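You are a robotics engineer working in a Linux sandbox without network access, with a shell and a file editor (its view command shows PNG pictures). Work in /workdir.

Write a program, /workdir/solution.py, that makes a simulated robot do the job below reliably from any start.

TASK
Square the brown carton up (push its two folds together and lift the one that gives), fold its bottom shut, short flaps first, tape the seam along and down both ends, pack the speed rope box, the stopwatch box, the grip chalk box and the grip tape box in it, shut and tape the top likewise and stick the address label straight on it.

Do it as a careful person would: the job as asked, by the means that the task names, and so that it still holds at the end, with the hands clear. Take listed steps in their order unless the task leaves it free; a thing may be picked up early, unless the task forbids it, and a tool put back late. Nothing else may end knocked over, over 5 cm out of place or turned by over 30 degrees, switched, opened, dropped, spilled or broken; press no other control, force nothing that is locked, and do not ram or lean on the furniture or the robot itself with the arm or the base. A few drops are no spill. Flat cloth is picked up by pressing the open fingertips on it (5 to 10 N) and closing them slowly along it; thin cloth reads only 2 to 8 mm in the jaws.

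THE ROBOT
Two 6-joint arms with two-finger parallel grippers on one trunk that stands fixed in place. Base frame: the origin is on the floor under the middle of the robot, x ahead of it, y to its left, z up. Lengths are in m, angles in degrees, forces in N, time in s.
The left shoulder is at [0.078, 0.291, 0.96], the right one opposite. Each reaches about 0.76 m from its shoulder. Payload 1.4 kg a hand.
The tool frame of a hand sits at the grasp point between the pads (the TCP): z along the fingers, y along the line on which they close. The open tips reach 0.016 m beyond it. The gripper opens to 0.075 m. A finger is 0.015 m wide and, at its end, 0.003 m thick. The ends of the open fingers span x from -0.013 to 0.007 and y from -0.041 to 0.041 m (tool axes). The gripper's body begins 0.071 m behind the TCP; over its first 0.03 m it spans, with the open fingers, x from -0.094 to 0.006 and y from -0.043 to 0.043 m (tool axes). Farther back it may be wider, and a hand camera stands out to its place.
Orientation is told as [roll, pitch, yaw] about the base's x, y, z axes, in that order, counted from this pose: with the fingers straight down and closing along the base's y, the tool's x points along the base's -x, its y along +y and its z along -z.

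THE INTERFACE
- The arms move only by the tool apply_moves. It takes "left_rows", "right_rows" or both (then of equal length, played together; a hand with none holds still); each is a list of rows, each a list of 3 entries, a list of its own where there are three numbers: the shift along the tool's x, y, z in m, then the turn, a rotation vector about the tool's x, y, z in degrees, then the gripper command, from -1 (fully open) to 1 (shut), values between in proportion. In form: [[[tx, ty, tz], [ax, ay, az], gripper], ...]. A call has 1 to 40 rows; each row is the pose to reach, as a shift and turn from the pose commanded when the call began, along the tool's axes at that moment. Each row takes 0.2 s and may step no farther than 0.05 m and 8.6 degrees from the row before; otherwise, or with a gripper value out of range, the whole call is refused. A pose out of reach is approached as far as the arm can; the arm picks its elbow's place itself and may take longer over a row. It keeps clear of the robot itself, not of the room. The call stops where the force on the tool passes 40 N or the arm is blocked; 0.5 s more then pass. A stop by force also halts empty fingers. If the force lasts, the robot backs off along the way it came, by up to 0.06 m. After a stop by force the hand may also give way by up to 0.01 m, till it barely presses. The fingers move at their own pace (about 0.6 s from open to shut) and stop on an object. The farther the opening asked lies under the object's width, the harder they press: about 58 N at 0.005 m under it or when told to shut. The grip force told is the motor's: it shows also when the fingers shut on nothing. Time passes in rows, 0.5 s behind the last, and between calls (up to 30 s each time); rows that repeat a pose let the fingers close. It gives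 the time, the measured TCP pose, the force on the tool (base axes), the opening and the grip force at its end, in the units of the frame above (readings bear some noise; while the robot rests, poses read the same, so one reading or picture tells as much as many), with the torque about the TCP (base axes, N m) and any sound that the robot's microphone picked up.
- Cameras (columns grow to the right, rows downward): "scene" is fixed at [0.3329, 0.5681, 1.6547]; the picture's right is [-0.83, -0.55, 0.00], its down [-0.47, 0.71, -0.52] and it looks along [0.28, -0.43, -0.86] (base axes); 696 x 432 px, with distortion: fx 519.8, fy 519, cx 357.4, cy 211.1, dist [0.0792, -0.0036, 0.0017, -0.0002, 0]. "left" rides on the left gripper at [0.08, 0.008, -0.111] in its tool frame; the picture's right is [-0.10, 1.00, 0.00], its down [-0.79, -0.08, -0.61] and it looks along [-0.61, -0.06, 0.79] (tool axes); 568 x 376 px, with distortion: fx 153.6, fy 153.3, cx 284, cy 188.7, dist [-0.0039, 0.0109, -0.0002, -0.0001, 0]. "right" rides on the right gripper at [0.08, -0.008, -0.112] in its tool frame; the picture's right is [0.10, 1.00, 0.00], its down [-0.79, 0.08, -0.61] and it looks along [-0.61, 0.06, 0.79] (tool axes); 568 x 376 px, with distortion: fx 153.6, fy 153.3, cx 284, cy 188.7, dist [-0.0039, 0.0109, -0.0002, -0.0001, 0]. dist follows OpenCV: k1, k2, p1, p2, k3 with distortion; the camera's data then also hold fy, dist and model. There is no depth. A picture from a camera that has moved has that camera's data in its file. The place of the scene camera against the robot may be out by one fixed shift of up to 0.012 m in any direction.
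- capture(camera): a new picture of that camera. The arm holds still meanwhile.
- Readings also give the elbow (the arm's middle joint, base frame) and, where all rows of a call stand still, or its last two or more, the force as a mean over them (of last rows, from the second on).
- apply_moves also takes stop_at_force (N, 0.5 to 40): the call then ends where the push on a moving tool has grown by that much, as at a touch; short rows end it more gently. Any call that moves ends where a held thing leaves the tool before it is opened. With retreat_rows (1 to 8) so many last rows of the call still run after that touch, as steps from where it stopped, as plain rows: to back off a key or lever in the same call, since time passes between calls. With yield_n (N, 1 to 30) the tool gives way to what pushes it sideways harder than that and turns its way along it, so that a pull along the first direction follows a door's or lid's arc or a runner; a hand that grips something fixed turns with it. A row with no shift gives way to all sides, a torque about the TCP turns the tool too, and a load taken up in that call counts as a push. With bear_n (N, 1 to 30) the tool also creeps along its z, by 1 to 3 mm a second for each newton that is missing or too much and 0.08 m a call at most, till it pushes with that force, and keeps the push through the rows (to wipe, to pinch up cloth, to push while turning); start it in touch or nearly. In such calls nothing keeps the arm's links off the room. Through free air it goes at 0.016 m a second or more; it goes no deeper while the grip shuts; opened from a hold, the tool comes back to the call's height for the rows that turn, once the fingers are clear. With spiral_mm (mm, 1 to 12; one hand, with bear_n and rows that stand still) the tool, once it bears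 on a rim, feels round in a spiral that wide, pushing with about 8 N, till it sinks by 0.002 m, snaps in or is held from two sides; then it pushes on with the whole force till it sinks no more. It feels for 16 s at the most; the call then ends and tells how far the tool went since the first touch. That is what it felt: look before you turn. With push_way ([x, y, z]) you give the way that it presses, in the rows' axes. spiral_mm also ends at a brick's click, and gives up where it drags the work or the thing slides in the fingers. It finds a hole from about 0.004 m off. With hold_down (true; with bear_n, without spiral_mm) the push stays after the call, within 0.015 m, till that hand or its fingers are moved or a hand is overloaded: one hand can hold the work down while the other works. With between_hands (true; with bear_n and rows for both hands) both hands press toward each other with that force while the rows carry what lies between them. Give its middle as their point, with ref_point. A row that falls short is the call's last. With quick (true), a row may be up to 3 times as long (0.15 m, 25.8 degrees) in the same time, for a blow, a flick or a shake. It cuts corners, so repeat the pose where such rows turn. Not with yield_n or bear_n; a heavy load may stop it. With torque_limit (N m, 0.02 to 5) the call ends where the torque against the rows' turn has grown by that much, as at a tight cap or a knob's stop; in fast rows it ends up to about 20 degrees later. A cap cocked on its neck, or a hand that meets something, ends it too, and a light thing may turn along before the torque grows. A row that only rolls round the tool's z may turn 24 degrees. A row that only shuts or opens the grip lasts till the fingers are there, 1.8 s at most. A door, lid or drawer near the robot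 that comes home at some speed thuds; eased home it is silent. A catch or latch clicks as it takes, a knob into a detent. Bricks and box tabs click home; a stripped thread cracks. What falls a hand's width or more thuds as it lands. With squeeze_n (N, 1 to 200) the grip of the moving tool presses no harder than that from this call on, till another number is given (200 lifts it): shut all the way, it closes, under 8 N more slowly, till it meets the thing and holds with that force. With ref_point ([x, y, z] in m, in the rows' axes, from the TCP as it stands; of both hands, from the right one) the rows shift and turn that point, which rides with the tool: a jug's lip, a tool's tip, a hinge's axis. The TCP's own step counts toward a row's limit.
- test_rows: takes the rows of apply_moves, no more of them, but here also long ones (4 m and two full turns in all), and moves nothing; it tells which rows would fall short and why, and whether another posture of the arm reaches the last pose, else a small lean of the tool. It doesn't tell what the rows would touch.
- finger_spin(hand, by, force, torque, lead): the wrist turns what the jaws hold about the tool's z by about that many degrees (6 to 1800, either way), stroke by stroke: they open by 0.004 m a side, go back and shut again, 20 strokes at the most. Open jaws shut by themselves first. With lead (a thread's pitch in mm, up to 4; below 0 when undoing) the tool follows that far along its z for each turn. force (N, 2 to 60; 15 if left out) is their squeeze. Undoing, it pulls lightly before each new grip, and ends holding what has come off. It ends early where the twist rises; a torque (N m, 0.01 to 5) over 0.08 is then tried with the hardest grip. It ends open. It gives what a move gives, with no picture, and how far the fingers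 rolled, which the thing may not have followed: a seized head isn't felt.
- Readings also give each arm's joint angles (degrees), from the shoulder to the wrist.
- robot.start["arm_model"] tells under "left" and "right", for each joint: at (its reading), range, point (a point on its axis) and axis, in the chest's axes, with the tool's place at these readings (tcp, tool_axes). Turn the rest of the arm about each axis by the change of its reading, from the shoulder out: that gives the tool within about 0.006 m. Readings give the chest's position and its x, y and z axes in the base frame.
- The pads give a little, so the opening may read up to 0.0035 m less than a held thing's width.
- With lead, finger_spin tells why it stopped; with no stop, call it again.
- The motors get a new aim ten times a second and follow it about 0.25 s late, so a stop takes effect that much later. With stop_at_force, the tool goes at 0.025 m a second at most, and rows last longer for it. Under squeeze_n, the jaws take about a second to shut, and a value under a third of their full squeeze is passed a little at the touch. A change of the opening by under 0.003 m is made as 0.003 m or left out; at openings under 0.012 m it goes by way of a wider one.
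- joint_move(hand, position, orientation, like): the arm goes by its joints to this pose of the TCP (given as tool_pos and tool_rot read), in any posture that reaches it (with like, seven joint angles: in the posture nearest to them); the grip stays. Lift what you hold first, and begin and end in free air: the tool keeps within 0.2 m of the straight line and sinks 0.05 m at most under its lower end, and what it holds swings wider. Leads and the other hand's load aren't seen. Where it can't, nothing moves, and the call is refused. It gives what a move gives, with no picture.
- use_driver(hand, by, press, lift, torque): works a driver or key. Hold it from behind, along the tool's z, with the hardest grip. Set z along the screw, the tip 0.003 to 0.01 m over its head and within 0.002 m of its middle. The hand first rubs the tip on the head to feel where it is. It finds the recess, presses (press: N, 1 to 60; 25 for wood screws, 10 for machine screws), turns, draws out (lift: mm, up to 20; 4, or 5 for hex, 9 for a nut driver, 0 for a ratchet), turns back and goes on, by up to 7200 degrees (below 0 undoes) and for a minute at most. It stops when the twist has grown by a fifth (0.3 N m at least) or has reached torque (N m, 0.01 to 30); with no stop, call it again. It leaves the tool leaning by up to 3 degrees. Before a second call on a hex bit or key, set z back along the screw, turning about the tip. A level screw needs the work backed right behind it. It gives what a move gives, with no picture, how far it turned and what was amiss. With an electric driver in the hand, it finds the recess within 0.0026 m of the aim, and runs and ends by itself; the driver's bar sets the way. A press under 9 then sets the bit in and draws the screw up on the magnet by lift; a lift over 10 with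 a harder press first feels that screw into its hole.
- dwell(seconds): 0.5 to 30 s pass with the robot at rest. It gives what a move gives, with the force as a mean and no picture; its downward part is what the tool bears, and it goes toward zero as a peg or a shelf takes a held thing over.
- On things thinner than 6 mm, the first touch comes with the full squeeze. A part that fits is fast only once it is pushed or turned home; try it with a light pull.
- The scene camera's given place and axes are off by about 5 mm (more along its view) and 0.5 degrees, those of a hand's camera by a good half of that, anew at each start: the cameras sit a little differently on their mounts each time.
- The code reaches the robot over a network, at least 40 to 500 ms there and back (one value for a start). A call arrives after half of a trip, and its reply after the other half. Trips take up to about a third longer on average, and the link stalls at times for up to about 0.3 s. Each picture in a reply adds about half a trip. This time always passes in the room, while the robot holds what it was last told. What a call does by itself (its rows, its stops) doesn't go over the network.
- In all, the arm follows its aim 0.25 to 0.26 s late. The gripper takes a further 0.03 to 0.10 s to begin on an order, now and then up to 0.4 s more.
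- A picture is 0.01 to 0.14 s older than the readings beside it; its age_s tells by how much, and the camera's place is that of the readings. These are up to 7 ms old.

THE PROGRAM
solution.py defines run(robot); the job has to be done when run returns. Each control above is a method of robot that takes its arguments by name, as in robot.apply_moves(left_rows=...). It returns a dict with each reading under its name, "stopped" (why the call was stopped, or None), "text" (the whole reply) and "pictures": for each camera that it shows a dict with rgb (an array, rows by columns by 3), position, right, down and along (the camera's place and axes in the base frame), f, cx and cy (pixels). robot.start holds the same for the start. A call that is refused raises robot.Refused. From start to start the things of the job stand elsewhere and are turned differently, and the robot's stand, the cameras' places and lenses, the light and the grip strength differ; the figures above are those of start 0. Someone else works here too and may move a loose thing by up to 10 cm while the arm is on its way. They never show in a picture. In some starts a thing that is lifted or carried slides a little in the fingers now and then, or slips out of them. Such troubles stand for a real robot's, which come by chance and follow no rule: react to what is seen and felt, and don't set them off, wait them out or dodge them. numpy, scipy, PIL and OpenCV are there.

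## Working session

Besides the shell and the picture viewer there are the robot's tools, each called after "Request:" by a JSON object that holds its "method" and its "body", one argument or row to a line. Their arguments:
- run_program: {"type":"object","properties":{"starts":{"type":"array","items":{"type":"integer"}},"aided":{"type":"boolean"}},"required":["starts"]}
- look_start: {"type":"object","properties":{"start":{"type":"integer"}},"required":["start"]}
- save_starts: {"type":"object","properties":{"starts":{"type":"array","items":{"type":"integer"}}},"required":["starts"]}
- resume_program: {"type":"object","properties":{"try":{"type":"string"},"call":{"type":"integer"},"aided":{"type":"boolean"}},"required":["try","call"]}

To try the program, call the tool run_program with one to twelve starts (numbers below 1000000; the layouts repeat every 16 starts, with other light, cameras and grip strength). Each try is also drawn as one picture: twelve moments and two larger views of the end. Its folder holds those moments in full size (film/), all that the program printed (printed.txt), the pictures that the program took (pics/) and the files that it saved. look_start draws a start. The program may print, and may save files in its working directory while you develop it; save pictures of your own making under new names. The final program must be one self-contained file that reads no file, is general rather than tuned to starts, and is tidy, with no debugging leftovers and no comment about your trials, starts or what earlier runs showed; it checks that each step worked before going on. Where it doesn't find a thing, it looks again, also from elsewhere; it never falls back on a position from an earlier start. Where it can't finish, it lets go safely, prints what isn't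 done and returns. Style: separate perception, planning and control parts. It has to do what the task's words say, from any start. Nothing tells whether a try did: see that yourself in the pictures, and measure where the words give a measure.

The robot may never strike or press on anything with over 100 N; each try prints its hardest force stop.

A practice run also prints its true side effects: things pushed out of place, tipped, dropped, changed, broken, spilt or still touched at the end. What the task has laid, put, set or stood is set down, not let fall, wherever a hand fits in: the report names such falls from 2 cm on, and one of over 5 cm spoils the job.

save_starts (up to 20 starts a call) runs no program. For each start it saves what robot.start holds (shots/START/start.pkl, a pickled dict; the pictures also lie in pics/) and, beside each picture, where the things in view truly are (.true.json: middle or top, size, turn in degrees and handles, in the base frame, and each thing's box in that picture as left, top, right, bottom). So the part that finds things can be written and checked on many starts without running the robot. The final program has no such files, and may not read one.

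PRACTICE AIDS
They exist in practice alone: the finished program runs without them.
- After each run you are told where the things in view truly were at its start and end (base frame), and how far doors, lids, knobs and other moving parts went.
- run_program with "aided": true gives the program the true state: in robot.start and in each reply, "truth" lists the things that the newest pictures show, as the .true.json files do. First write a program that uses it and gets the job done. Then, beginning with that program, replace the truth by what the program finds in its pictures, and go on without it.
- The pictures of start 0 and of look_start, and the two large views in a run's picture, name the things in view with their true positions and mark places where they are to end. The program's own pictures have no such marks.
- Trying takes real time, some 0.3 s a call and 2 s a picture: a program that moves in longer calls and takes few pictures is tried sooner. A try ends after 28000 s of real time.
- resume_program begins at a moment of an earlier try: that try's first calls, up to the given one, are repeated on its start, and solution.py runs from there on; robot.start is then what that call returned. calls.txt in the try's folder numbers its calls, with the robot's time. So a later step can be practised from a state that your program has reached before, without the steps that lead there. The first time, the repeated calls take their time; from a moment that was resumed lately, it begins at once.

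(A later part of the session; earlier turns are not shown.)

```bash
cd /workdir; cat dev/src/30_control.py
```

```text
# =====================================================================================
# Control: motion of the two hands
# =====================================================================================

class Hands:
    """Moves the hands along paths of true poses, making up for the joints' offsets, give and friction."""

    FRICTION, LOAD_FRICTION = vec(0.45, 0.33, 0.3, 0.75, 0.7, 0.75), 0.17
    STIFFNESS, GREATEST_GIVE = np.radians(vec(80, 80, 80, 10, 10, 10)), vec(9.6, 9.6, 9.6, 13, 25, 13)

    def __init__(self, robot):
        self.robot, self.reading, self.heard = robot, robot.start, []
        self.arms = {hand: Arm(hand) for hand in HANDS}
        self.sent = {hand: self.read_pose(hand) for hand in HANDS}
        self.jaws = {hand: WIDE for hand in HANDS}
        self.load = {hand: None for hand in HANDS}
        self.aim, self.lead, self.trim, self.push = {}, {}, {}, {}
        for hand, arm in self.arms.items():
            arm.mount = arm.nominal_mount = self.sent[hand].inverse() @ Camera(robot.start["pictures"][hand]).pose
            self.aim_at_rest(hand)

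    # ---- readings

    def call(self, control, **arguments):
        reply = getattr(self.robot, control)(**arguments)
        if "left_tool_pos" in reply:
            self.reading = reply
        self.heard += [word for line in re.findall(r"heard: (.*)", reply["text"]) for word in re.findall(r"\w+", line)]
        return reply

    def read_pose(self, hand):
        return Pose(self.reading[hand + "_tool_pos"], from_rpy(*self.reading[hand + "_tool_rot"]))

    def readings(self, hand):
        return np.delete(np.array(self.reading[hand + "_joint angles"], float), 2)

    def opening(self, hand):
        return self.reading[hand + "_width"]

    def torques(self, hand, angles, wrench):
        """The joints' torques that exert this wrench and bear what the hand carries."""
        arm = self.arms[hand]
        if self.load[hand]:
            weight, centre = self.load[hand]
            wrench = wrench + weight * np.r_[Z, np.cross(arm.tool(angles).R @ centre, Z)]
        return arm.jacobian(angles).T @ wrench

    def angles(self, hand):
        """The joints' true angles."""
        arm = self.arms[hand]
        angles = self.readings(hand) + arm.offsets
        return angles - arm.FLEX * (arm.weight(angles) + self.torques(hand, angles, self.push[hand]))

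    def pose(self, hand):
        """Where the tool truly is."""
        return self.arms[hand].tool(self.angles(hand))

    def target(self, hand):
        """Where the tool was last told to be."""
        return self.arms[hand].tool(self.aim[hand])

    def lag(self, hand):
        """By how much the fingertips fall short of their target."""
        return self.target(hand).at(TIP) - self.pose(hand).at(TIP)

    def exerted(self, hand):
        """The force that the tool exerts, from how far the joints are held back."""
        arm, angles = self.arms[hand], self.angles(hand)
        told = Arm(hand).solve(self.sent[hand]) - self.lead[hand] - self.trim[hand]
        torque = self.STIFFNESS * (told - self.readings(hand)) - self.torques(hand, angles, np.zeros(6))
        J = arm.jacobian(angles)
        at_tip = J[:3] + np.cross(J[3:].T, arm.tool(angles).R @ TIP).T
        weight = 1 / (self.STIFFNESS * self.FRICTION + self.LOAD_FRICTION * abs(arm.weight(angles)))
        return np.linalg.lstsq(at_tip.T * weight[:, None], torque * weight, rcond=None)[0]

    def picture(self, hand):
        """A view from a hand's camera, with the robot's own parts marked in it."""
        view, arm, other = View(self.call("capture", camera=hand)["pictures"][hand], hand), self.arms[hand], OTHER[hand]
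        view.angles, view.pose = self.angles(hand) - arm.offsets, self.pose(hand) @ arm.mount
        view.hidden = gripper_mask(view, arm, self.opening(hand))
        own = arm_balls(arm, self.angles(hand), self.opening(hand))[-11:]
        view.mark_robot(np.vstack([own, arm_balls(self.arms[other], self.angles(other), self.opening(other))]))
        return view

    # ---- motion

    def aim_at_rest(self, hand):
        self.lead[hand], self.trim[hand], self.push[hand] = np.zeros((3, 6))
        self.aim[hand] = self.angles(hand)

    def order(self, hand, angles, wrench):
        """The readings to ask for, friction aside, to stand at these angles with this wrench; and the friction there."""
        arm, torques = self.arms[hand], self.torques(hand, angles, wrench)
        borne = arm.weight(angles) + torques
        return (angles - arm.offsets + arm.FLEX * borne + torques / self.STIFFNESS,
                self.FRICTION + self.LOAD_FRICTION * abs(borne) / self.STIFFNESS)

    def bearable(self, hand, angles, wrench):
        """As much of the wrench as the joints can exert without the robot taking the arm for blocked."""
        idle, friction = self.order(hand, angles, np.zeros(6))
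        give = (1 + self.LOAD_FRICTION) * abs(self.order(hand, angles, wrench)[0] - idle)
        return wrench / max(1, (give / (self.GREATEST_GIVE - friction)).max())

    def play(self, tracks, rest=1, **options):
        """Plays tracks of (angles, jaws, wrench), one entry a row, for one hand or both together."""
        rows = {}
        for hand, track in tracks.items():
            arm, lead, trim = self.arms[hand], self.lead[hand], self.trim[hand]
            last, rows[hand] = self.order(hand, self.aim[hand], self.push[hand])[0], []
            for angles, jaws, wrench in track + track[-1:] * rest:
                order, friction = self.order(hand, angles, wrench)
                lead = np.clip(lead + 6 * (order - last), -friction, friction)
                trim, last = trim * np.exp(-abs(order - last) / 12), order
                rows[hand].append((arm.nominal(np.clip(order + lead + trim, arm.LOW + 0.3, arm.HIGH - 0.3)), jaws))
            self.aim[hand], self.lead[hand], self.trim[hand], self.push[hand] = angles, lead, trim, wrench
        steps, last = [], {hand: self.sent[hand] for hand in tracks}
        for row in zip(*rows.values()):
            gaps = np.array([last[hand].gap(pose) for hand, (pose, _) in zip(tracks, row)])
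            parts = int((gaps / (0.048, 8.3)).max()) + 1
            steps += [{hand: (last[hand].blend(pose, k / parts), jaws) for hand, (pose, jaws) in zip(tracks, row)}
                      for k in range(1, parts + 1)]
            last = {hand: pose for hand, (pose, _) in zip(tracks, row)}
        for begin in range(0, len(steps), 40):
            self.send(steps[begin:begin + 40], options)

    def send(self, steps, options):
        arguments = {}
        for hand in steps[0]:
            back = self.sent[hand].inverse()
            moves = [(back @ step[hand][0], step[hand][1]) for step in steps]
            arguments[hand + "_rows"] = [[move.p.tolist(), rotvec(move.R).tolist(), float(np.clip(1 - 2 * jaws / WIDE, -1, 1))]
                                         for move, jaws in moves]
            self.sent[hand], self.jaws[hand] = steps[-1][hand]
        reply = self.call("apply_moves", **arguments, **options)
        if reply["stopped"] or "out of reach" in reply["text"]:
            for hand in HANDS:
                self.resync(hand)
            raise Failed(reply["stopped"] or "a pose was out of reach")

    def resync(self, hand):
        """Makes the commanded pose known again after a call that ended early."""
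        pose = self.read_pose(hand)
        with contextlib.suppress(self.robot.Refused):
            self.call("joint_move", hand=hand, position=pose.p.tolist(), orientation=to_rpy(pose.R).tolist(),
                      like=list(self.reading[hand + "_joint angles"]))
        self.sent[hand] = pose
        self.aim_at_rest(hand)

    def follow(self, speed=0.12, spin=30.0, rest=1, curved=False, options=None, **paths):
        """Moves through waypoints (poses or Ways), given per hand; both hands keep in step.

        Legs are straight, or with `curved` straight in joint space."""
        tracks = {hand: [] for hand in paths}
        state = {hand: (self.target(hand), self.aim[hand], self.jaws[hand], self.push[hand]) for hand in paths}
        for ways in zip(*paths.values()):
            goal, count = {}, 1
            for hand, way in zip(paths, ways):
                way = way if isinstance(way, Way) else Way(way)
                before, angles_before, jaws, wrench_before = state[hand]
                pose = way.pose_for(self.arms[hand]) if way.pose else before
                angles = self.reach(hand, pose) if way.pose else angles_before
                wrench = wrench_before if way.push is None else np.r_[way.push, np.cross(pose.R @ way.at, way.push)]
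                goal[hand] = (pose, angles, jaws if way.jaws is None else way.jaws, self.bearable(hand, angles, wrench))
                distance, angle = before.gap(pose)
                seconds = max(distance / speed, angle / spin, abs(angles - angles_before).max() / (1.5 * spin),
                              np.linalg.norm((wrench - wrench_before)[:3]) / 12)
                count = max(count, int(np.ceil(seconds / 0.2 - 1e-3)))
            for hand in paths:
                (a, qa, _, wa), (b, qb, jaws, wb) = state[hand], goal[hand]
                tracks[hand] += [(qa + t * (qb - qa) if curved or a is b else self.reach(hand, a.blend(b, t)),
                                  jaws, wa + t * (wb - wa)) for t in np.arange(1, count + 1) / count]
            state = goal
        for hand, track in tracks.items():
            (before, _, _), (angles, jaws, wrench) = ([(self.aim[hand], 0, 0)] + track)[-2:]
            track[-1:-1] = [(before + t * (angles - before), jaws, wrench) for t in (0.6, 0.88) if rest]
        self.play(tracks, rest, **(options or {}))

    def reach(self, hand, pose):
        angles = self.arms[hand].solve(pose)
        if self.arms[hand].margin(angles) < -4:
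            raise Failed(f"the {hand} hand cannot reach {np.round(pose.p, 3).tolist()}")
        return angles

    def move(self, hand, *waypoints, **settings):
        self.follow(**{hand: waypoints}, **settings)

    def together(self, *moments, **settings):
        """Moves through moments, each of which gives the waypoints of the hands by name."""
        self.follow(**{hand: [moment[hand] for moment in moments] for hand in moments[0]}, **settings)

    def shift(self, hand, by, **settings):
        self.move(hand, self.arms[hand].eased(self.target(hand) + by), **settings)

    def settle(self, *hands, within=0.002):
        """In free air, trims away what the hands are off their targets."""
        for _ in range(3):
            off = [hand for hand in hands if np.linalg.norm(self.lag(hand)) > within]
            if not off:
                return
            for hand in off:
                error, friction = self.aim[hand] - self.angles(hand), self.order(hand, self.aim[hand], self.push[hand])[1]
                way, astray = np.sign(error), abs(error) > 0.12
                ahead = np.clip(way * (self.lead[hand] + self.trim[hand] + error), 0.8 * friction, friction + 1.5)
                self.lead[hand] = np.where(astray, way * friction, self.lead[hand])
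                self.trim[hand] = np.where(astray, way * (ahead - friction), self.trim[hand])
            self.follow(**{hand: [Way()] for hand in off})

    def set_jaws(self, hand, *openings):
        self.move(hand, *[Way(jaws=opening) for opening in openings], rest=3)

    def grip(self, hand, squeeze):
        """Shuts the jaws with this force and returns the opening at which they stopped."""
        self.move(hand, Way(jaws=SHUT), rest=6, options={"squeeze_n": squeeze})
        return self.opening(hand)
```

```bash
cd /workdir; cat dev/src/20_gestures.py
```

```text
# =====================================================================================
# Planning: how the hands stand to the things
# =====================================================================================

class Way:
    """A waypoint: the tool's pose, the jaws' opening, and the force to exert at a point given in the tool's frame.

    What is left out stays as it was. A loose pose may lean as far as it takes to be within reach."""

    def __init__(self, pose=None, jaws=None, push=None, at=TIP, loose=False):
        self.pose, self.jaws, self.push, self.at, self.loose = pose, jaws, push, at, loose

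    def __add__(self, shift):
        """The same waypoint somewhere else, in free air."""
        return Way(self.pose + shift, self.jaws, FREE, loose=True)

    def pushing(self, force):
        return Way(self.pose, self.jaws, force, self.at, self.loose)

    def pose_for(self, arm):
        return arm.eased(self.pose) if self.loose else self.pose


def shifted(moment, shift):
    """A moment gives the waypoints of one hand or both by name."""
    return {hand: way + shift for hand, way in moment.items()}


def at_tip(point, R):
    return Pose(point - R @ TIP, R)


def pinch(carton, wall, toward, angle=0.0, offset=0.04, lean=45.0):
    """The jaws across a flap, with the hand leaning along its edge to the side that `toward` points to."""
    flap = carton.hinge(wall) @ Pose(FREE, rx(-angle))
    s = np.sign(flap.R[:, 0] @ toward)
    return flap @ Pose((s * offset, 0, 0.055), axes((-s * sind(lean), 0, -cosd(lean)), s * X))


def side_pinch(carton, hand, wall, angle=0.0):
    """A long flap held by the hand from its own side."""
    return pinch(carton, wall, SIDE[hand] * carton.pose.R[:, 0], angle)


def end_pinch(carton, wall, angle):
    """A long flap held at its near end, so that the hand can turn it shut."""
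    return pinch(carton, wall, -carton.pose.R[:, 0], angle, 0.083, 68)


def towing_pinch(carton):
    return pinch(carton, 2, -carton.pose.R[:, 1], 0, 0, 20)


class FlapPush:
    """A closed fingertip that shuts a flap (sign 1) or spreads it (-1).

    attitude(angle) is its rotation in the carton's frame, spot(angle) its place along the hinge and out from it."""

    def __init__(self, carton, wall, sign, attitude, spot=lambda angle: (0, 0.053)):
        self.carton, self.hinge, self.sign, self.attitude, self.spot = carton, carton.hinge(wall), sign, attitude, spot

    def normal(self, angle):
        return self.sign * self.hinge.R @ vec(0, cosd(angle), -sind(angle))

    def stand_off(self, angle, R):
        normal = self.normal(angle)
        return (0.001 + abs(normal @ R) @ (0.0075, 0.003, 0)) * normal

    def way(self, angle, moment=0.0, gap=0.0, beyond=0.0):
        R, normal, (along, radius) = self.carton.pose.R @ self.attitude(angle), self.normal(angle), self.spot(angle)
        point = self.hinge.at(along, (radius + beyond) * sind(angle), (radius + beyond) * cosd(angle))
        return Way(at_tip(point - self.stand_off(angle, R) - gap * normal, R), SHUT, moment / radius * normal, loose=True)

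    def angle(self, pose, about):
        """The flap's angle that follows from the hand's pose."""
        _, inward, up = self.hinge.local(pose.at(TIP) + self.stand_off(about, pose.R))
        return atand(inward, up)


def short_flap_push(carton, hand, aside=0.0):
    inward = -SIDE[hand] * X

    def attitude(angle):
        lean = np.interp(angle, (0, 90, 130, 150), (52, 45, 33, 20))
        return axes(sind(lean) * inward - cosd(lean) * Z, -Z - inward)

    return FlapPush(carton, 1 - SIDE[hand], 1, attitude, lambda angle: (-aside, np.interp(angle, (20, 110), (0.062, 0.05))))


def top_short_flap_pushes(carton):
    far = FlapPush(carton, 0, 1, lambda angle: ry(10) @ from_rpy(0, np.interp(angle, (0, 90, 128), (-36, -22, -15)), 90))
    return {"left": short_flap_push(carton, "left"), "right": far}


def long_flap_pushes(carton):
    return {"left": FlapPush(carton, 1, 1, lambda angle: axes((0.707, -0.55, -0.707), -Z), lambda angle: (0.022, 0.054)),
            "right": FlapPush(carton, 3, 1, lambda angle: axes((-0.2, 0.643, -0.766), -Z), lambda angle: (0.022, 0.054))}


def covering_push(carton):
    """The right fingertip on the long flap that the left hand has turned."""
    return FlapPush(carton, 1, 1, lambda angle: rz(90) @ from_rpy(0, -25, 0), lambda angle: (-0.015, 0.056))


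def spreading_pushes(carton):
    return {hand: FlapPush(carton, 2 + SIDE[hand], -1,
                           lambda angle, s=SIDE[hand]: from_rpy(s * np.interp(-angle, (0, 60, 90, 125), (6, 0, 0, 15)), -15, 0))
            for hand in HANDS}


def flaps_pushed(pushes, *arguments, **settings):
    return {hand: push.way(*arguments, **settings) for hand, push in pushes.items()}


def presser(carton):
    """The open fingertips on both short flaps."""
    return Way(carton.pose @ at_tip(vec(0, -0.018, 0.046), rz(90) @ from_rpy(0, -25, 0)), WIDE)


def astride(carton, angle, aside=False, force=0.0):
    """The open fingertips on both long flaps, near the end at which the tape is cut; set aside, they follow the left flap and push it."""
    span = 2 * (0.076 - 0.052 * sind(angle) + 0.002 * cosd(angle))
    point = vec(-0.06, aside * max(0, span - WIDE) / 2, 0.053 + 0.052 * cosd(angle))
    pose = at_tip(point, axes((sind(40), 0, -cosd(40)), -Z))
    return Way(carton.pose @ pose, min(span, WIDE), -force * carton.pose.R @ vec(0, cosd(angle), sind(angle)),
               pose.local(point + aside * min(span, WIDE) / 2 * Y))


def holding_down(carton):
    """The force of the hand astride the seam, a little along its fingers to spare the wrist."""
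    return carton.pose.R @ vec(2.7, 0, -16)


def steadying(carton):
    """A closed fingertip beside the tape, clear of the gun's way."""
    return Way(carton.pose @ at_tip(vec(-0.04, 0.052, 0.05), axes((0.433, -0.75, -0.5), -Z) @ rz(270)), SHUT, -12 * Z)


def by_the_sides(carton, point, pitch, force=0.0, gap=0.0, roll=40):
    """Both closed fingertips on the long walls, on the line across the carton through this point."""
    R = rz(carton.heading)
    return {hand: Way(at_tip(point - s * (0.08 + gap) * R[:, 1], R @ from_rpy(roll * s, pitch, 0)), SHUT, s * force * R[:, 1])
            for hand, s in SIDE.items()}


def fingertip_on(hand, point, push=FREE):
    return Way(at_tip(point, from_rpy(30 * SIDE[hand], -15, 0)), SHUT, push, loose=True)


class Squaring:
    """The left fingertip stops the left fold on the mat; the right hand pushes the other fold toward it and up.

    The flat carton gives only to a push at the height of its hinge, which is where the edge of one finger stands while the other
    rests on the mat. Once it is a little open, the fold is taken between the open fingertips."""

    FLAT = 2.0

    def __init__(self, carton):
        self.floor = Pose((*carton.hinge(3).at(0, 0, -carton.HINGE[3])[:2], MAT), rz(carton.pose.yaw))
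        self.facing, self.along = self.floor.R @ rz(90), self.floor.R[:, 0]
        self.flat = carton.shear < 15
        self.start = self.FLAT if self.flat else carton.shear

    def stop(self, gap=0.0, push=FREE):
        return Way(at_tip(self.floor.at(-0.104 - gap, 0, 0), self.facing @ from_rpy(-43, 0, 0)), SHUT, push, loose=True)

    def diagonal(self, shear):
        return self.floor.R @ unit(vec(0.2 + 0.15 * cosd(shear), 0, 0.15 * sind(shear)))

    def fold(self, shear, push=FREE, gap=0.0):
        if self.flat:
            jaws, roll, on_wall, at = 0.008, 40, vec(0.15 + gap, 0, 0), TIP + 0.007 * Y
        else:
            jaws, roll, at = 0.03, np.interp(shear, (90, 135), (36, 24)), TIP - 0.015 * Y
            on_wall = vec(0.137 + gap, 0, -np.interp(shear, (20, 50), (0.009, 0.004)) - gap * sind(shear))
        R = self.facing @ from_rpy(roll, -10 * (not self.flat), 0)
        return Way(Pose(self.floor.at(vec(0.1, 0, 0.0037) + ry(-shear) @ on_wall) - R @ at, R), jaws, push, at, loose=True)

    def raising(self, shear, force=4.0):
        """It takes a great force to break the flat carton open, and little afterward."""
        force = np.interp(shear, (12, 19, 35, 80), (force, min(force, 11), 8, 4)) if self.flat else min(4, 1.5 + (shear - self.start) / 12)
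        return {"left": self.stop(0, 0.85 * force * (self.diagonal(shear) @ self.along) * self.along - 8 * Z),
                "right": self.fold(shear, -force * self.diagonal(shear) - np.interp(shear, (self.FLAT, 6), (4, 0)) * Z)}

    def overbending(self, shear):
        """Pressed from above, the tube stays in place by itself."""
        return self.fold(shear, -1.2 * self.along - 5 * Z)

    def around(self, pressed=False):
        """Both hands a little way off the folds."""
        return {"left": self.stop(0.007, -8 * Z * pressed), "right": self.fold(self.start, -3 * Z * (pressed and self.flat), 0.012)}


class Erecting:
    """The right hand wedges the upper flap of the lying tube in its jaws, carries the tube tilted and stands it up over its far edge."""

    EDGE, DEPTH, SLOPE = vec(0, -0.077, -0.123), 0.031, 45
    STAGES = ((12, 0.1, 0), (22, 0.3, 0), (33, 0.7, 0.005), (33, 1, 0.005), (38, 1, 0), (50, 1, 0), (65, 1, 0), (80, 1, 0), (89, 1, 0))

    def __init__(self, lying, standing):
        self.lying = lying
        self.feet = [Pose((*pose.at(self.EDGE)[:2], MAT), rz(pose.yaw)) for pose in (lying.pose, standing.pose)]

    def tilted(self, tilt, share, lift):
        foot = self.feet[0].blend(self.feet[1], share)
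        R = foot.R @ rx(90 - tilt)
        return self.lying.but(pose=Pose(foot.p + lift * Z - R @ self.EDGE, R))

    def wedging(self, carton, tilt, opening=None):
        """The hand, no flatter than it can be, with the flap's edge on its lower finger."""
        angle = max(0, self.SLOPE - tilt)
        opening = opening or self.DEPTH * sind(angle) / cosd(angle)
        edge = carton.hinge(1) @ Pose(carton.FLAP * Z)
        return edge @ Pose(FREE, rx(angle)) @ (edge.inverse() @ side_pinch(carton, "right", 1) - opening / 2 * Y)

    def approach(self):
        out = self.lying.pose.R[:, 2]
        return [Way(self.wedging(self.lying, 0, opening) + far * out, opening) for opening, far in ((0.06, 0.04), (0.06, -0.002), (0.038, -0.004))]

    def ways(self):
        return [Way(self.wedging(self.tilted(*stage), stage[0]), SHUT, -np.interp(stage[0], (33, 50), (0, 2)) * Z) for stage in self.STAGES]


class Tumble:
    """A quarter turn of the carton away from the robot, held between the fingertips at its centre of mass."""

    CENTRE = vec(0, 0, -0.012)

    def __init__(self, carton, place):
        self.carton = carton
        self.start, self.place = [Pose(there.pose.at(self.CENTRE), rz(there.heading)) for there in (carton, place)]

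    def turned(self, angle, lift=0.0):
        base = self.start.blend(self.place, min(1, angle / 40))
        R = base.R @ ry(angle) @ self.start.R.T @ self.carton.pose.R
        height = -((self.carton.pose.local(self.carton.corners()) - self.CENTRE) @ R[2]).min()
        return self.carton.but(pose=Pose(vec(*base.p[:2], MAT + height + lift) - R @ self.CENTRE, R))

    def hold(self, angle, lift=0.0, force=9.0, gap=0.0):
        carton = self.turned(angle, lift)
        return by_the_sides(carton, carton.pose.at(self.CENTRE), min(angle, 85) - 70, force, gap)


class Taping:
    """The gun's way down the far end wall, along the seam and down the near one: rows of the roller's place along the
    seam and above the top, the gun's tilt, and the force along the seam and upward."""

    APPROACH = [(-0.14, 0.03, 80, 0, 0), (-0.135, -0.05, 85, 0, 0)]
    FIRST_WALL = [(-0.115, -0.05, 85, 5, 0), (-0.115, -0.005, 85, 5, 0), (-0.115, 0, 85, 1, 0), (-0.112, 0.024, 82, 0, 0)]
    FIRST_HALF = [(-0.09, 0.022, 80, 0, 0), (-0.09, 0.012, 80, 0, -5), (-0.04, 0.012, 80, 1, -5), (0, 0.012, 80, 1, -5)]
    SECOND_HALF = [(0.05, 0.012, 60, 1, -5), (0.09, 0.012, 45, 1, -5), (0.097, 0.012, 42, 0, -1), (0.125, 0.02, 38, 0, 0)]
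    LAST_WALL = [(0.125, -0.008, 36, 0, 0), (0.124, -0.022, 34, 0, 0), (0.115, -0.022, 34, -3.5, 0), (0.115, -0.052, 34, -3.5, 0)]
    CUT = [(0.115, -0.052, 42, -3, 0), (0.115, -0.052, 48, -3, 0), (0.117, -0.052, 55, -3, 0), (0.12, -0.052, 62, -3, 0)]

    def __init__(self, carton, grasp):
        self.top, self.grasp = carton.pose @ Pose(0.05 * Z, rz(180)), grasp

    def way(self, x, z, tilt, along, up):
        R = self.top.R @ np.column_stack([(-cosd(tilt), 0, -sind(tilt)), (-sind(tilt), 0, cosd(tilt)), Y])
        gun = Pose(self.top.at(x, 0, z) - R @ Gun.ROLLER, R)
        return Way(gun @ self.grasp, SHUT, self.top.R @ vec(along, 0, up), self.grasp.local(Gun.ROLLER))

    @staticmethod
    def leaving(tilt):
        return [(0.14, -0.052, tilt, 0, 0), (0.15, 0.03, 62, 0, 0)]

    def moments(self, rows, holder):
        """The gun's waypoints while the left hand holds the carton down against its pull."""
        return [{"right": self.way(*row), "left": holder.pushing(holder.push - 0.5 * row[3] * self.top.R[:, 0])} for row in rows]


# Where the tool stands in the frame of what it holds.
GUN_CARRYING_GRASP = Pose((-0.058, -0.0177, -0.005), from_rpy(0, -30, 0))
GUN_TAPING_GRASP = Pose((-0.062, -0.0177, -0.005), from_rpy(0, 20, 180))


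def box_grasp(box, offset, depth, lean):
    return at_tip(vec(offset, 0, box.size[2] / 2 - depth), from_rpy(0, lean, 0))


def box_holds(box):
    """Grasps with what they cost and the opening that they need, cheapest first. Skewed ones reach farther."""
    holds = []
    for lean, roll, twist, flip in itertools.product((0, -15, 15, 25, 35, 45, 50), (0, -10, 10, -20, 20), (0, -10, 10, -20, 20), (0, 180)):
        width = box.size[1] / cosd(twist) / cosd(roll)
        opening = width + (0.015 + 0.02 * sind(abs(lean))) * abs(sind(twist)) + 0.012
        height = max(box.size[2] - 0.02, 0.003 + opening / 2 * abs(sind(roll)) + 0.0075 * sind(abs(lean)))
        if opening <= WIDE and height + width / 2 * abs(sind(roll)) <= box.size[2] - 0.006:
            grasp = at_tip(vec(0, 0, height - box.size[2] / 2), rz(twist + flip) @ rx(roll) @ from_rpy(0, -lean, 0))
            holds.append((abs(lean) / 120 + (abs(roll) + abs(twist)) / 50, grasp, min(WIDE, opening + 0.01)))
    return sorted(holds, key=lambda hold: hold[0])


def box_drags(arm, box):
    """The side of a closed fingertip on a box's top, from all sides and with what each way costs."""
    outward = atand(*(box.pose.p - arm.base.p)[1::-1])
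    for lean, turn, spin in itertools.product((30, 38, 44, 50), range(-120, 121, 20), (90, -90)):
        out = rz(outward + turn) @ X
        R = rotation(lean * np.cross(out, Z)) @ from_rpy(0, 0, outward + turn + spin)
        yield lean / 60, box.pose.inverse() @ at_tip(box.pose.at(0, 0, box.size[2] / 2 + 0.002) - 0.008 * out * (not box.on_the_mat()), R)


def label_grasp(incline):
    return at_tip(vec(-0.03, 0, 0), axes((cosd(incline), 0, -sind(incline)), -Y))


class Packing:
    """The rope lies along the carton's left wall; the other boxes stand crosswise beside it, the lowest one last and in the middle."""

    ORDER = ("speed rope box", "grip chalk box", "grip tape box", "stopwatch box")
    PLACES = dict(zip(ORDER, ((-0.012, 0.008, 0), (0.037, -0.021, -90), (-0.037, -0.023, -90), (0, -0.023, -90))))
    FLOOR = -0.043

    def __init__(self, carton, packed=()):
        self.frame, self.level = carton.pose, max([0.036] + [box.size[2] for box in packed])

    @staticmethod
    def grasp(box):
        return box_grasp(box, -0.045, 0.014, 8) if box.name == Packing.ORDER[0] else box_grasp(box, -0.012, 0.012, -9)

    def place(self, box, height=0.0, share=1.0, aside=0.0):
        x, y, yaw = self.PLACES[box.name]
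        return self.frame @ Pose((share * x, y + aside, self.FLOOR + box.size[2] / 2 + height), rz(yaw))

    def descent(self, box, grasp):
        """Waypoints from above the flaps to the floor; the last but one is just above the other boxes."""
        aside = 0.015 if self.PLACES[box.name][2] else 0.0
        stages = ((0.18, 0.5, aside), (0.1, 0.7, aside), (self.level + 0.014, 1, aside), (self.level + 0.01, 1, 0), (0.005, 1, 0))
        return [Way(self.place(box, *stage) @ grasp, SHUT, loose=True) for stage in stages]

    def crosswise(self, y, z, lean=-9.0, jaws=None):
        return Way(self.frame @ at_tip(vec(0, y, self.FLOOR + z), from_rpy(0, lean, -90)), jaws, loose=True)

    def shove(self):
        """The open fingers' backs push the rope to the wall."""
        return [self.crosswise(*row, WIDE) for row in ((-0.015, 0.19, -9), (-0.02, 0.08, -9), (-0.03, 0.029, -13), (0, 0.028, -6),
                                                       (0.034, 0.027, 2), (0, 0.03, -4))]


def label_place(carton):
    """On the near long flap, with its long side along the seam."""
    return carton.pose @ Pose((0, -0.038, 0.05))


def label_press(place, x=0.025, y=0.0):
    return Way(at_tip(place.at(x, y, 0), axes((0, -sind(50), -cosd(50)), -Z)), SHUT, FREE, loose=True)
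```

```bash
cd /workdir; cat dev/src/05_models.py
```

```text
# =====================================================================================
# Models: the shapes of the things, and of the robot among them
# =====================================================================================

TABLE, MAT = 0.72, 0.722
MAT_SIZE = vec(0.30, 0.42, 0.002)
CORNERS = np.array([(x, y, z) for x in (-1, 1) for y in (-1, 1) for z in (-1, 1)], float)
EDGES = np.array([(a, b) for b in range(8) for a in range(b) if abs(CORNERS[a] - CORNERS[b]).sum() == 2])


class Block:
    """A cuboid of one material."""

    def __init__(self, pose, size, material=None):
        self.pose, self.half, self.material = pose, np.asarray(size, float) / 2, material

    def corners(self):
        return self.pose.at(CORNERS * self.half)

    def lines(self):
        return self.corners()[EDGES]

    def inner_points(self, step):
        counts = np.maximum(1, np.round(2 * self.half / step)).astype(int)
        grid = np.meshgrid(*[(2 * np.arange(n) + 1) / n - 1 for n in counts])
        return self.pose.at(np.stack(grid, -1).reshape(-1, 3) * self.half)


class Disc(Block):
    """A cylinder about its z axis."""

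    RIM = np.array([(cosd(a), sind(a), 1) for a in range(0, 361, 20)])

    def lines(self):
        rim = self.pose.at(self.RIM * self.half)
        return np.stack([rim[:-1], rim[1:]], 1)

    def inner_points(self, step):
        points = super().inner_points(step)
        return points[np.linalg.norm(self.pose.local(points)[:, :2], axis=1) < self.half[0]]


class Blocks:
    """Many blocks, arranged for measuring distances and casting rays."""

    def __init__(self, blocks):
        self.R = np.array([b.pose.R for b in blocks]).reshape(-1, 3, 3)
        self.p = np.array([b.pose.p for b in blocks]).reshape(-1, 1, 3)
        self.half = np.array([b.half for b in blocks]).reshape(-1, 1, 3)
        self.round = np.array([isinstance(b, Disc) for b in blocks], bool)

    def distances(self, points):
        """From each block (rows) to each point (columns); negative inside."""
        local = (points - self.p) @ self.R
        local[self.round, :, 0] = np.linalg.norm(local[self.round, :, :2], axis=-1)
        local[self.round, :, 1] = 0
        beyond = abs(local) - self.half
        return np.linalg.norm(np.maximum(beyond, 0), axis=-1) + np.minimum(beyond.max(-1), 0)

    def hits(self, origin, rays):
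        """How far along each unit ray (columns) each block (rows) begins."""
        o, d = (origin - self.p) @ self.R, rays @ self.R + 1e-12
        near, far = (-np.sign(d) * self.half - o) / d, (np.sign(d) * self.half - o) / d
        for k in np.flatnonzero(self.round):
            a, b = (d[k, :, :2] ** 2).sum(1), d[k, :, :2] @ o[k, 0, :2]
            square = b * b - a * ((o[k, 0, :2] ** 2).sum() - self.half[k, 0, 0] ** 2)
            root = np.sign(square) * np.sqrt(abs(square))
            near[k, :, :2], far[k, :, :2] = ((-b - root) / a)[:, None], ((-b + root) / a)[:, None]
        near, far = near.max(-1), far.min(-1)
        return np.where((near < far) & (near > 0), near, np.inf)


class Thing:
    """Something with a pose; its blocks follow from that."""

    SUPPORT = 0.3  # the share of its edges that pictures must show for it to count as found

    def __init__(self, pose):
        self.pose = pose

    def but(self, **changes):
        other = copy.copy(self)
        other.__dict__.update(changes)
        return other

    def varied(self, x, y, yaw):
        return self.but(pose=Pose(self.pose.p + (x, y, 0), rz(yaw) @ self.pose.R))

    def put(self, x, y, yaw):
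        return self.varied(x - self.pose.p[0], y - self.pose.p[1], yaw - self.pose.yaw)

    def other_forms(self):
        """How else it may be found lying."""
        return []

    def hull(self):
        """Blocks that cover all of it."""
        return self.blocks()

    def marks(self):
        """Blocks whose colours it shows from every side."""
        return self.blocks()

    def corners(self):
        return np.vstack([block.corners() for block in self.blocks()])

    def footing(self):
        """The points that have to stand over the table."""
        return self.pose.p[None]


class Mat(Thing):
    SUPPORT = 0.2

    def blocks(self):
        return [Block(self.pose, MAT_SIZE, "mat")]


class Box(Thing):
    """One of the goods. Its size is given as it lies: length, width, height."""

    KINDS = {"speed rope box": ("orange", vec(0.15, 0.048, 0.036)), "grip chalk box": ("green", vec(0.07, 0.052, 0.036)),
             "grip tape box": ("purple", vec(0.09, 0.046, 0.034)), "stopwatch box": ("blue", vec(0.085, 0.056, 0.028))}
    CENTRE_OF_MASS, WEIGHT = FREE, 1.1

    def __init__(self, name, pose):
        super().__init__(pose)
        self.name = name
        self.colour, self.size = self.KINDS[name]

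    def other_forms(self):
        return [self.but(size=self.size[[0, 2, 1]], pose=self.pose + (self.size[1] - self.size[2]) / 2 * Z)]

    def on_the_mat(self):
        return self.pose.p[2] - self.size[2] / 2 > MAT - 0.001

    def blocks(self):
        return [Block(self.pose, self.size, self.colour)]


class Gun(Thing):
    """The tape gun: x from the handle toward the roller, z along the axis of its roll."""

    HEIGHT = TABLE + 0.029
    ROLLER, CENTRE_OF_MASS, WEIGHT = vec(0.141, -0.05, 0), vec(0.02, 0, -0.005), 4.5
    PARTS = [(Block, (-0.087, -0.0177, -0.001), (0.127, 0.02, 0.028), "red"),
             (Disc, (0.0365, 0.01, -0.001), (0.108, 0.108, 0.048), "tape"),
             (Disc, (0.0365, 0.01, 0.0), (0.07, 0.07, 0.048), "red"),
             (Disc, (0.141, -0.05, -0.003), (0.024, 0.024, 0.05), "dark")]

    def blocks(self):
        return [kind(self.pose @ Pose(place), size, material) for kind, place, size, material in self.PARTS]

    def hull(self):
        return self.blocks() + [Block(self.pose @ Pose((0.1, -0.02, -0.003), rz(-35)), (0.09, 0.05, 0.052))]


class Label(Thing):
    """The address label: x along its long side."""

    SIZE = vec(0.085, 0.06, 0.0004)

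    def blocks(self):
        return [Block(self.pose, self.SIZE, "white")]


class Feeder(Thing):
    """The label feeder with its label: x points away from the side on which the label stands out."""

    SIZE, SUPPORT = vec(0.107, 0.117, 0.073), 0.18

    def label(self):
        return Label(self.pose @ Pose((-0.045, 0, self.SIZE[2] / 2 + 0.001)))

    def blocks(self):
        return [Block(self.pose, self.SIZE, "dark")] + self.label().blocks()

    def marks(self):
        return [Block(self.pose @ Pose((-0.05, 0, -0.012)), (0.004, 0.115, 0.048), "dark")] + self.label().blocks()


class Placard(Thing):
    """The leaning sheet with the instructions, seen from the middle of its foot. It is known by its brown drawings."""

    DRAWINGS = [(0.153, 0.22), (0.05, 0.228), (-0.052, 0.23), (-0.152, 0.23), (0.153, 0.138), (0.053, 0.14), (-0.05, 0.13),
                (0.11, 0.052), (-0.1, 0.046)]

    def blocks(self):
        return [Block(self.pose @ Pose(FREE, ry(30)) @ Pose((0, y, z)), (0.002, 0.05, 0.05), "drawing") for y, z in self.DRAWINGS]

    def hull(self):
        return [Block(self.pose @ Pose(FREE, ry(30)) @ Pose((0.01, 0, 0.152)), (0.03, 0.43, 0.31))]


class Carton(Thing):
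    """The carton, seen from the middle of its walls: x along the long walls, z toward the end that is worked on.

    Walls and flaps count 0 (+x, short), 1 (+y, long), 2 (-x, short), 3 (-y, long). `shear` is the angle between the
    walls (90: square); a flap's angle is 0 in line with its wall and 90 when shut."""

    LENGTH, WIDTH, FLAP, BOARD = 0.202, 0.152, 0.075, 0.0037
    HINGE = (0.044, 0.048, 0.044, 0.048)
    WEIGHT = 0.9

    def __init__(self, pose, shear=90.0, upper=(0, 0, 0, 0), lower=(0, 0, 0, 0)):
        super().__init__(pose)
        self.shear, self.upper, self.lower = shear, tuple(upper), tuple(lower)

    @classmethod
    def lying(cls, x, y, yaw, shear):
        """The carton on its long wall, with the flaps of the bottom toward its frame's -y."""
        return cls(Pose((x, y, MAT + 0.002 + cls.WIDTH / 2 * sind(shear)), rz(yaw) @ rx(90)), shear)

    def hinge(self, wall):
        """The frame of an upper flap's hinge: x along it, y inward, z up the wall."""
        across = vec(cosd(self.shear), sind(self.shear), 0)
        middle = [X * self.LENGTH, across * self.WIDTH, -X * self.LENGTH, -across * self.WIDTH][wall] / 2
        return self.pose @ Pose(middle + Z * self.HINGE[wall], rz([self.shear, 180, 180 + self.shear, 0][wall]))

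    def sheared(self, shear, wall):
        """With another shear, and this wall where it is."""
        other = self.but(shear=shear)
        return other.but(pose=self.pose + (self.hinge(wall).p - other.hinge(wall).p))

    def folded(self, angles):
        """With the upper flaps that are named by their walls at these angles."""
        return self.but(upper=tuple(angles.get(wall, angle) for wall, angle in enumerate(self.upper)))

    @property
    def heading(self):
        """The yaw of its long walls, unless it lies on one of them."""
        return atand(-self.pose.R[0, 1], self.pose.R[1, 1])

    def stands(self):
        return self.pose.R[2, 2] > 0.9

    def loose_flaps(self):
        """The ranges in which the upper flaps may be found."""
        return dict.fromkeys(range(4), (-70, 90)) if self.stands() else {}

    def likely_upsets(self):
        """Itself, and how it may lie after a mishap."""
        if abs(self.pose.R[2, 1]) > 0.9:
            return [self] + [self.sheared(shear, 3) for shear in (3.4, 25, 40, 55, 70, 82)]
        return [self]

    def footing(self):
        return np.vstack([wall.corners() for wall in self.blocks()[:4]])

    def span(self, wall):
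        return self.LENGTH if wall % 2 else self.WIDTH

    def flap(self, wall, angle, end=1):
        turned = Pose(Z * self.HINGE[wall] * (end - 1), ry(90 - 90 * end) @ rx(-angle))
        return Block(self.hinge(wall) @ turned @ Pose(Z * self.FLAP / 2), (self.span(wall) - 0.008, self.BOARD, self.FLAP), "card")

    def blocks(self):
        walls = [Block(self.hinge(k) @ Pose(-Z * self.HINGE[k]), (self.span(k), self.BOARD, 2 * self.HINGE[k]), "card")
                 for k in range(4)]
        return (walls + [self.flap(k, angle) for k, angle in enumerate(self.upper)]
                + [self.flap(k, angle, -1) for k, angle in enumerate(self.lower)])


TRUNK = Block(Pose((0, 0, 0.75)), (0.2, 0.53, 0.16))
FINGER_BALLS = np.array([(0, 0.001, 0.012, 0.005), (-0.004, 0.003, 0.0, 0.009), (-0.01, 0.005, -0.018, 0.013),
                         (-0.008, 0.009, -0.04, 0.014), (-0.03, 0.009, -0.04, 0.014), (-0.01, 0.013, -0.062, 0.015),
                         (-0.052, 0.013, -0.062, 0.015)])
BODY_BALLS = np.array([(x, y, -0.087, 0.018) for x in (-0.08, -0.044, -0.01) for y in (-0.043, -0.014, 0.014, 0.043)]
                      + [(0.085, y, -0.122, 0.026) for y in (-0.008, 0.008)]
                      + [(-0.044, 0, -0.125, 0.034), (-0.08, 0, -0.165, 0.032), (0.035, 0, -0.125, 0.015)])


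def placed(balls, pose):
    """Balls are rows of x, y, z and radius."""
    return np.column_stack([pose.at(balls[:, :3]), balls[:, 3]])


def arm_balls(arm, angles, opening):
    """Balls that cover the fingers, the hand, the forearm and (the last five) the upper arm."""
    (shoulder, elbow, wrist, cuff), tool = arm.chain(angles)
    finger, steps = FINGER_BALLS + (0, opening / 2, 0, 0), np.linspace(0, 1, 6)[:, None]
    links = np.vstack([cuff, (cuff + wrist) / 2, wrist + steps * (elbow - wrist), elbow + steps[1:] * (shoulder - elbow)])
    return np.vstack([placed(np.vstack([finger, finger * (1, -1, 1, 1), BODY_BALLS]), tool),
                      np.column_stack([links, [0.042] * 8 + [0.05] * 5])])


def thing_balls(thing):
    """Balls that about cover a thing."""
    rows = []
    for block in thing.hull():
        radius = max(block.half.min(), 0.012)
        points = block.inner_points(1.5 * radius)
        rows.append(np.column_stack([points, np.full(len(points), radius if block.half.min() > 0.005 else 0.005)]))
    return np.vstack(rows)
```

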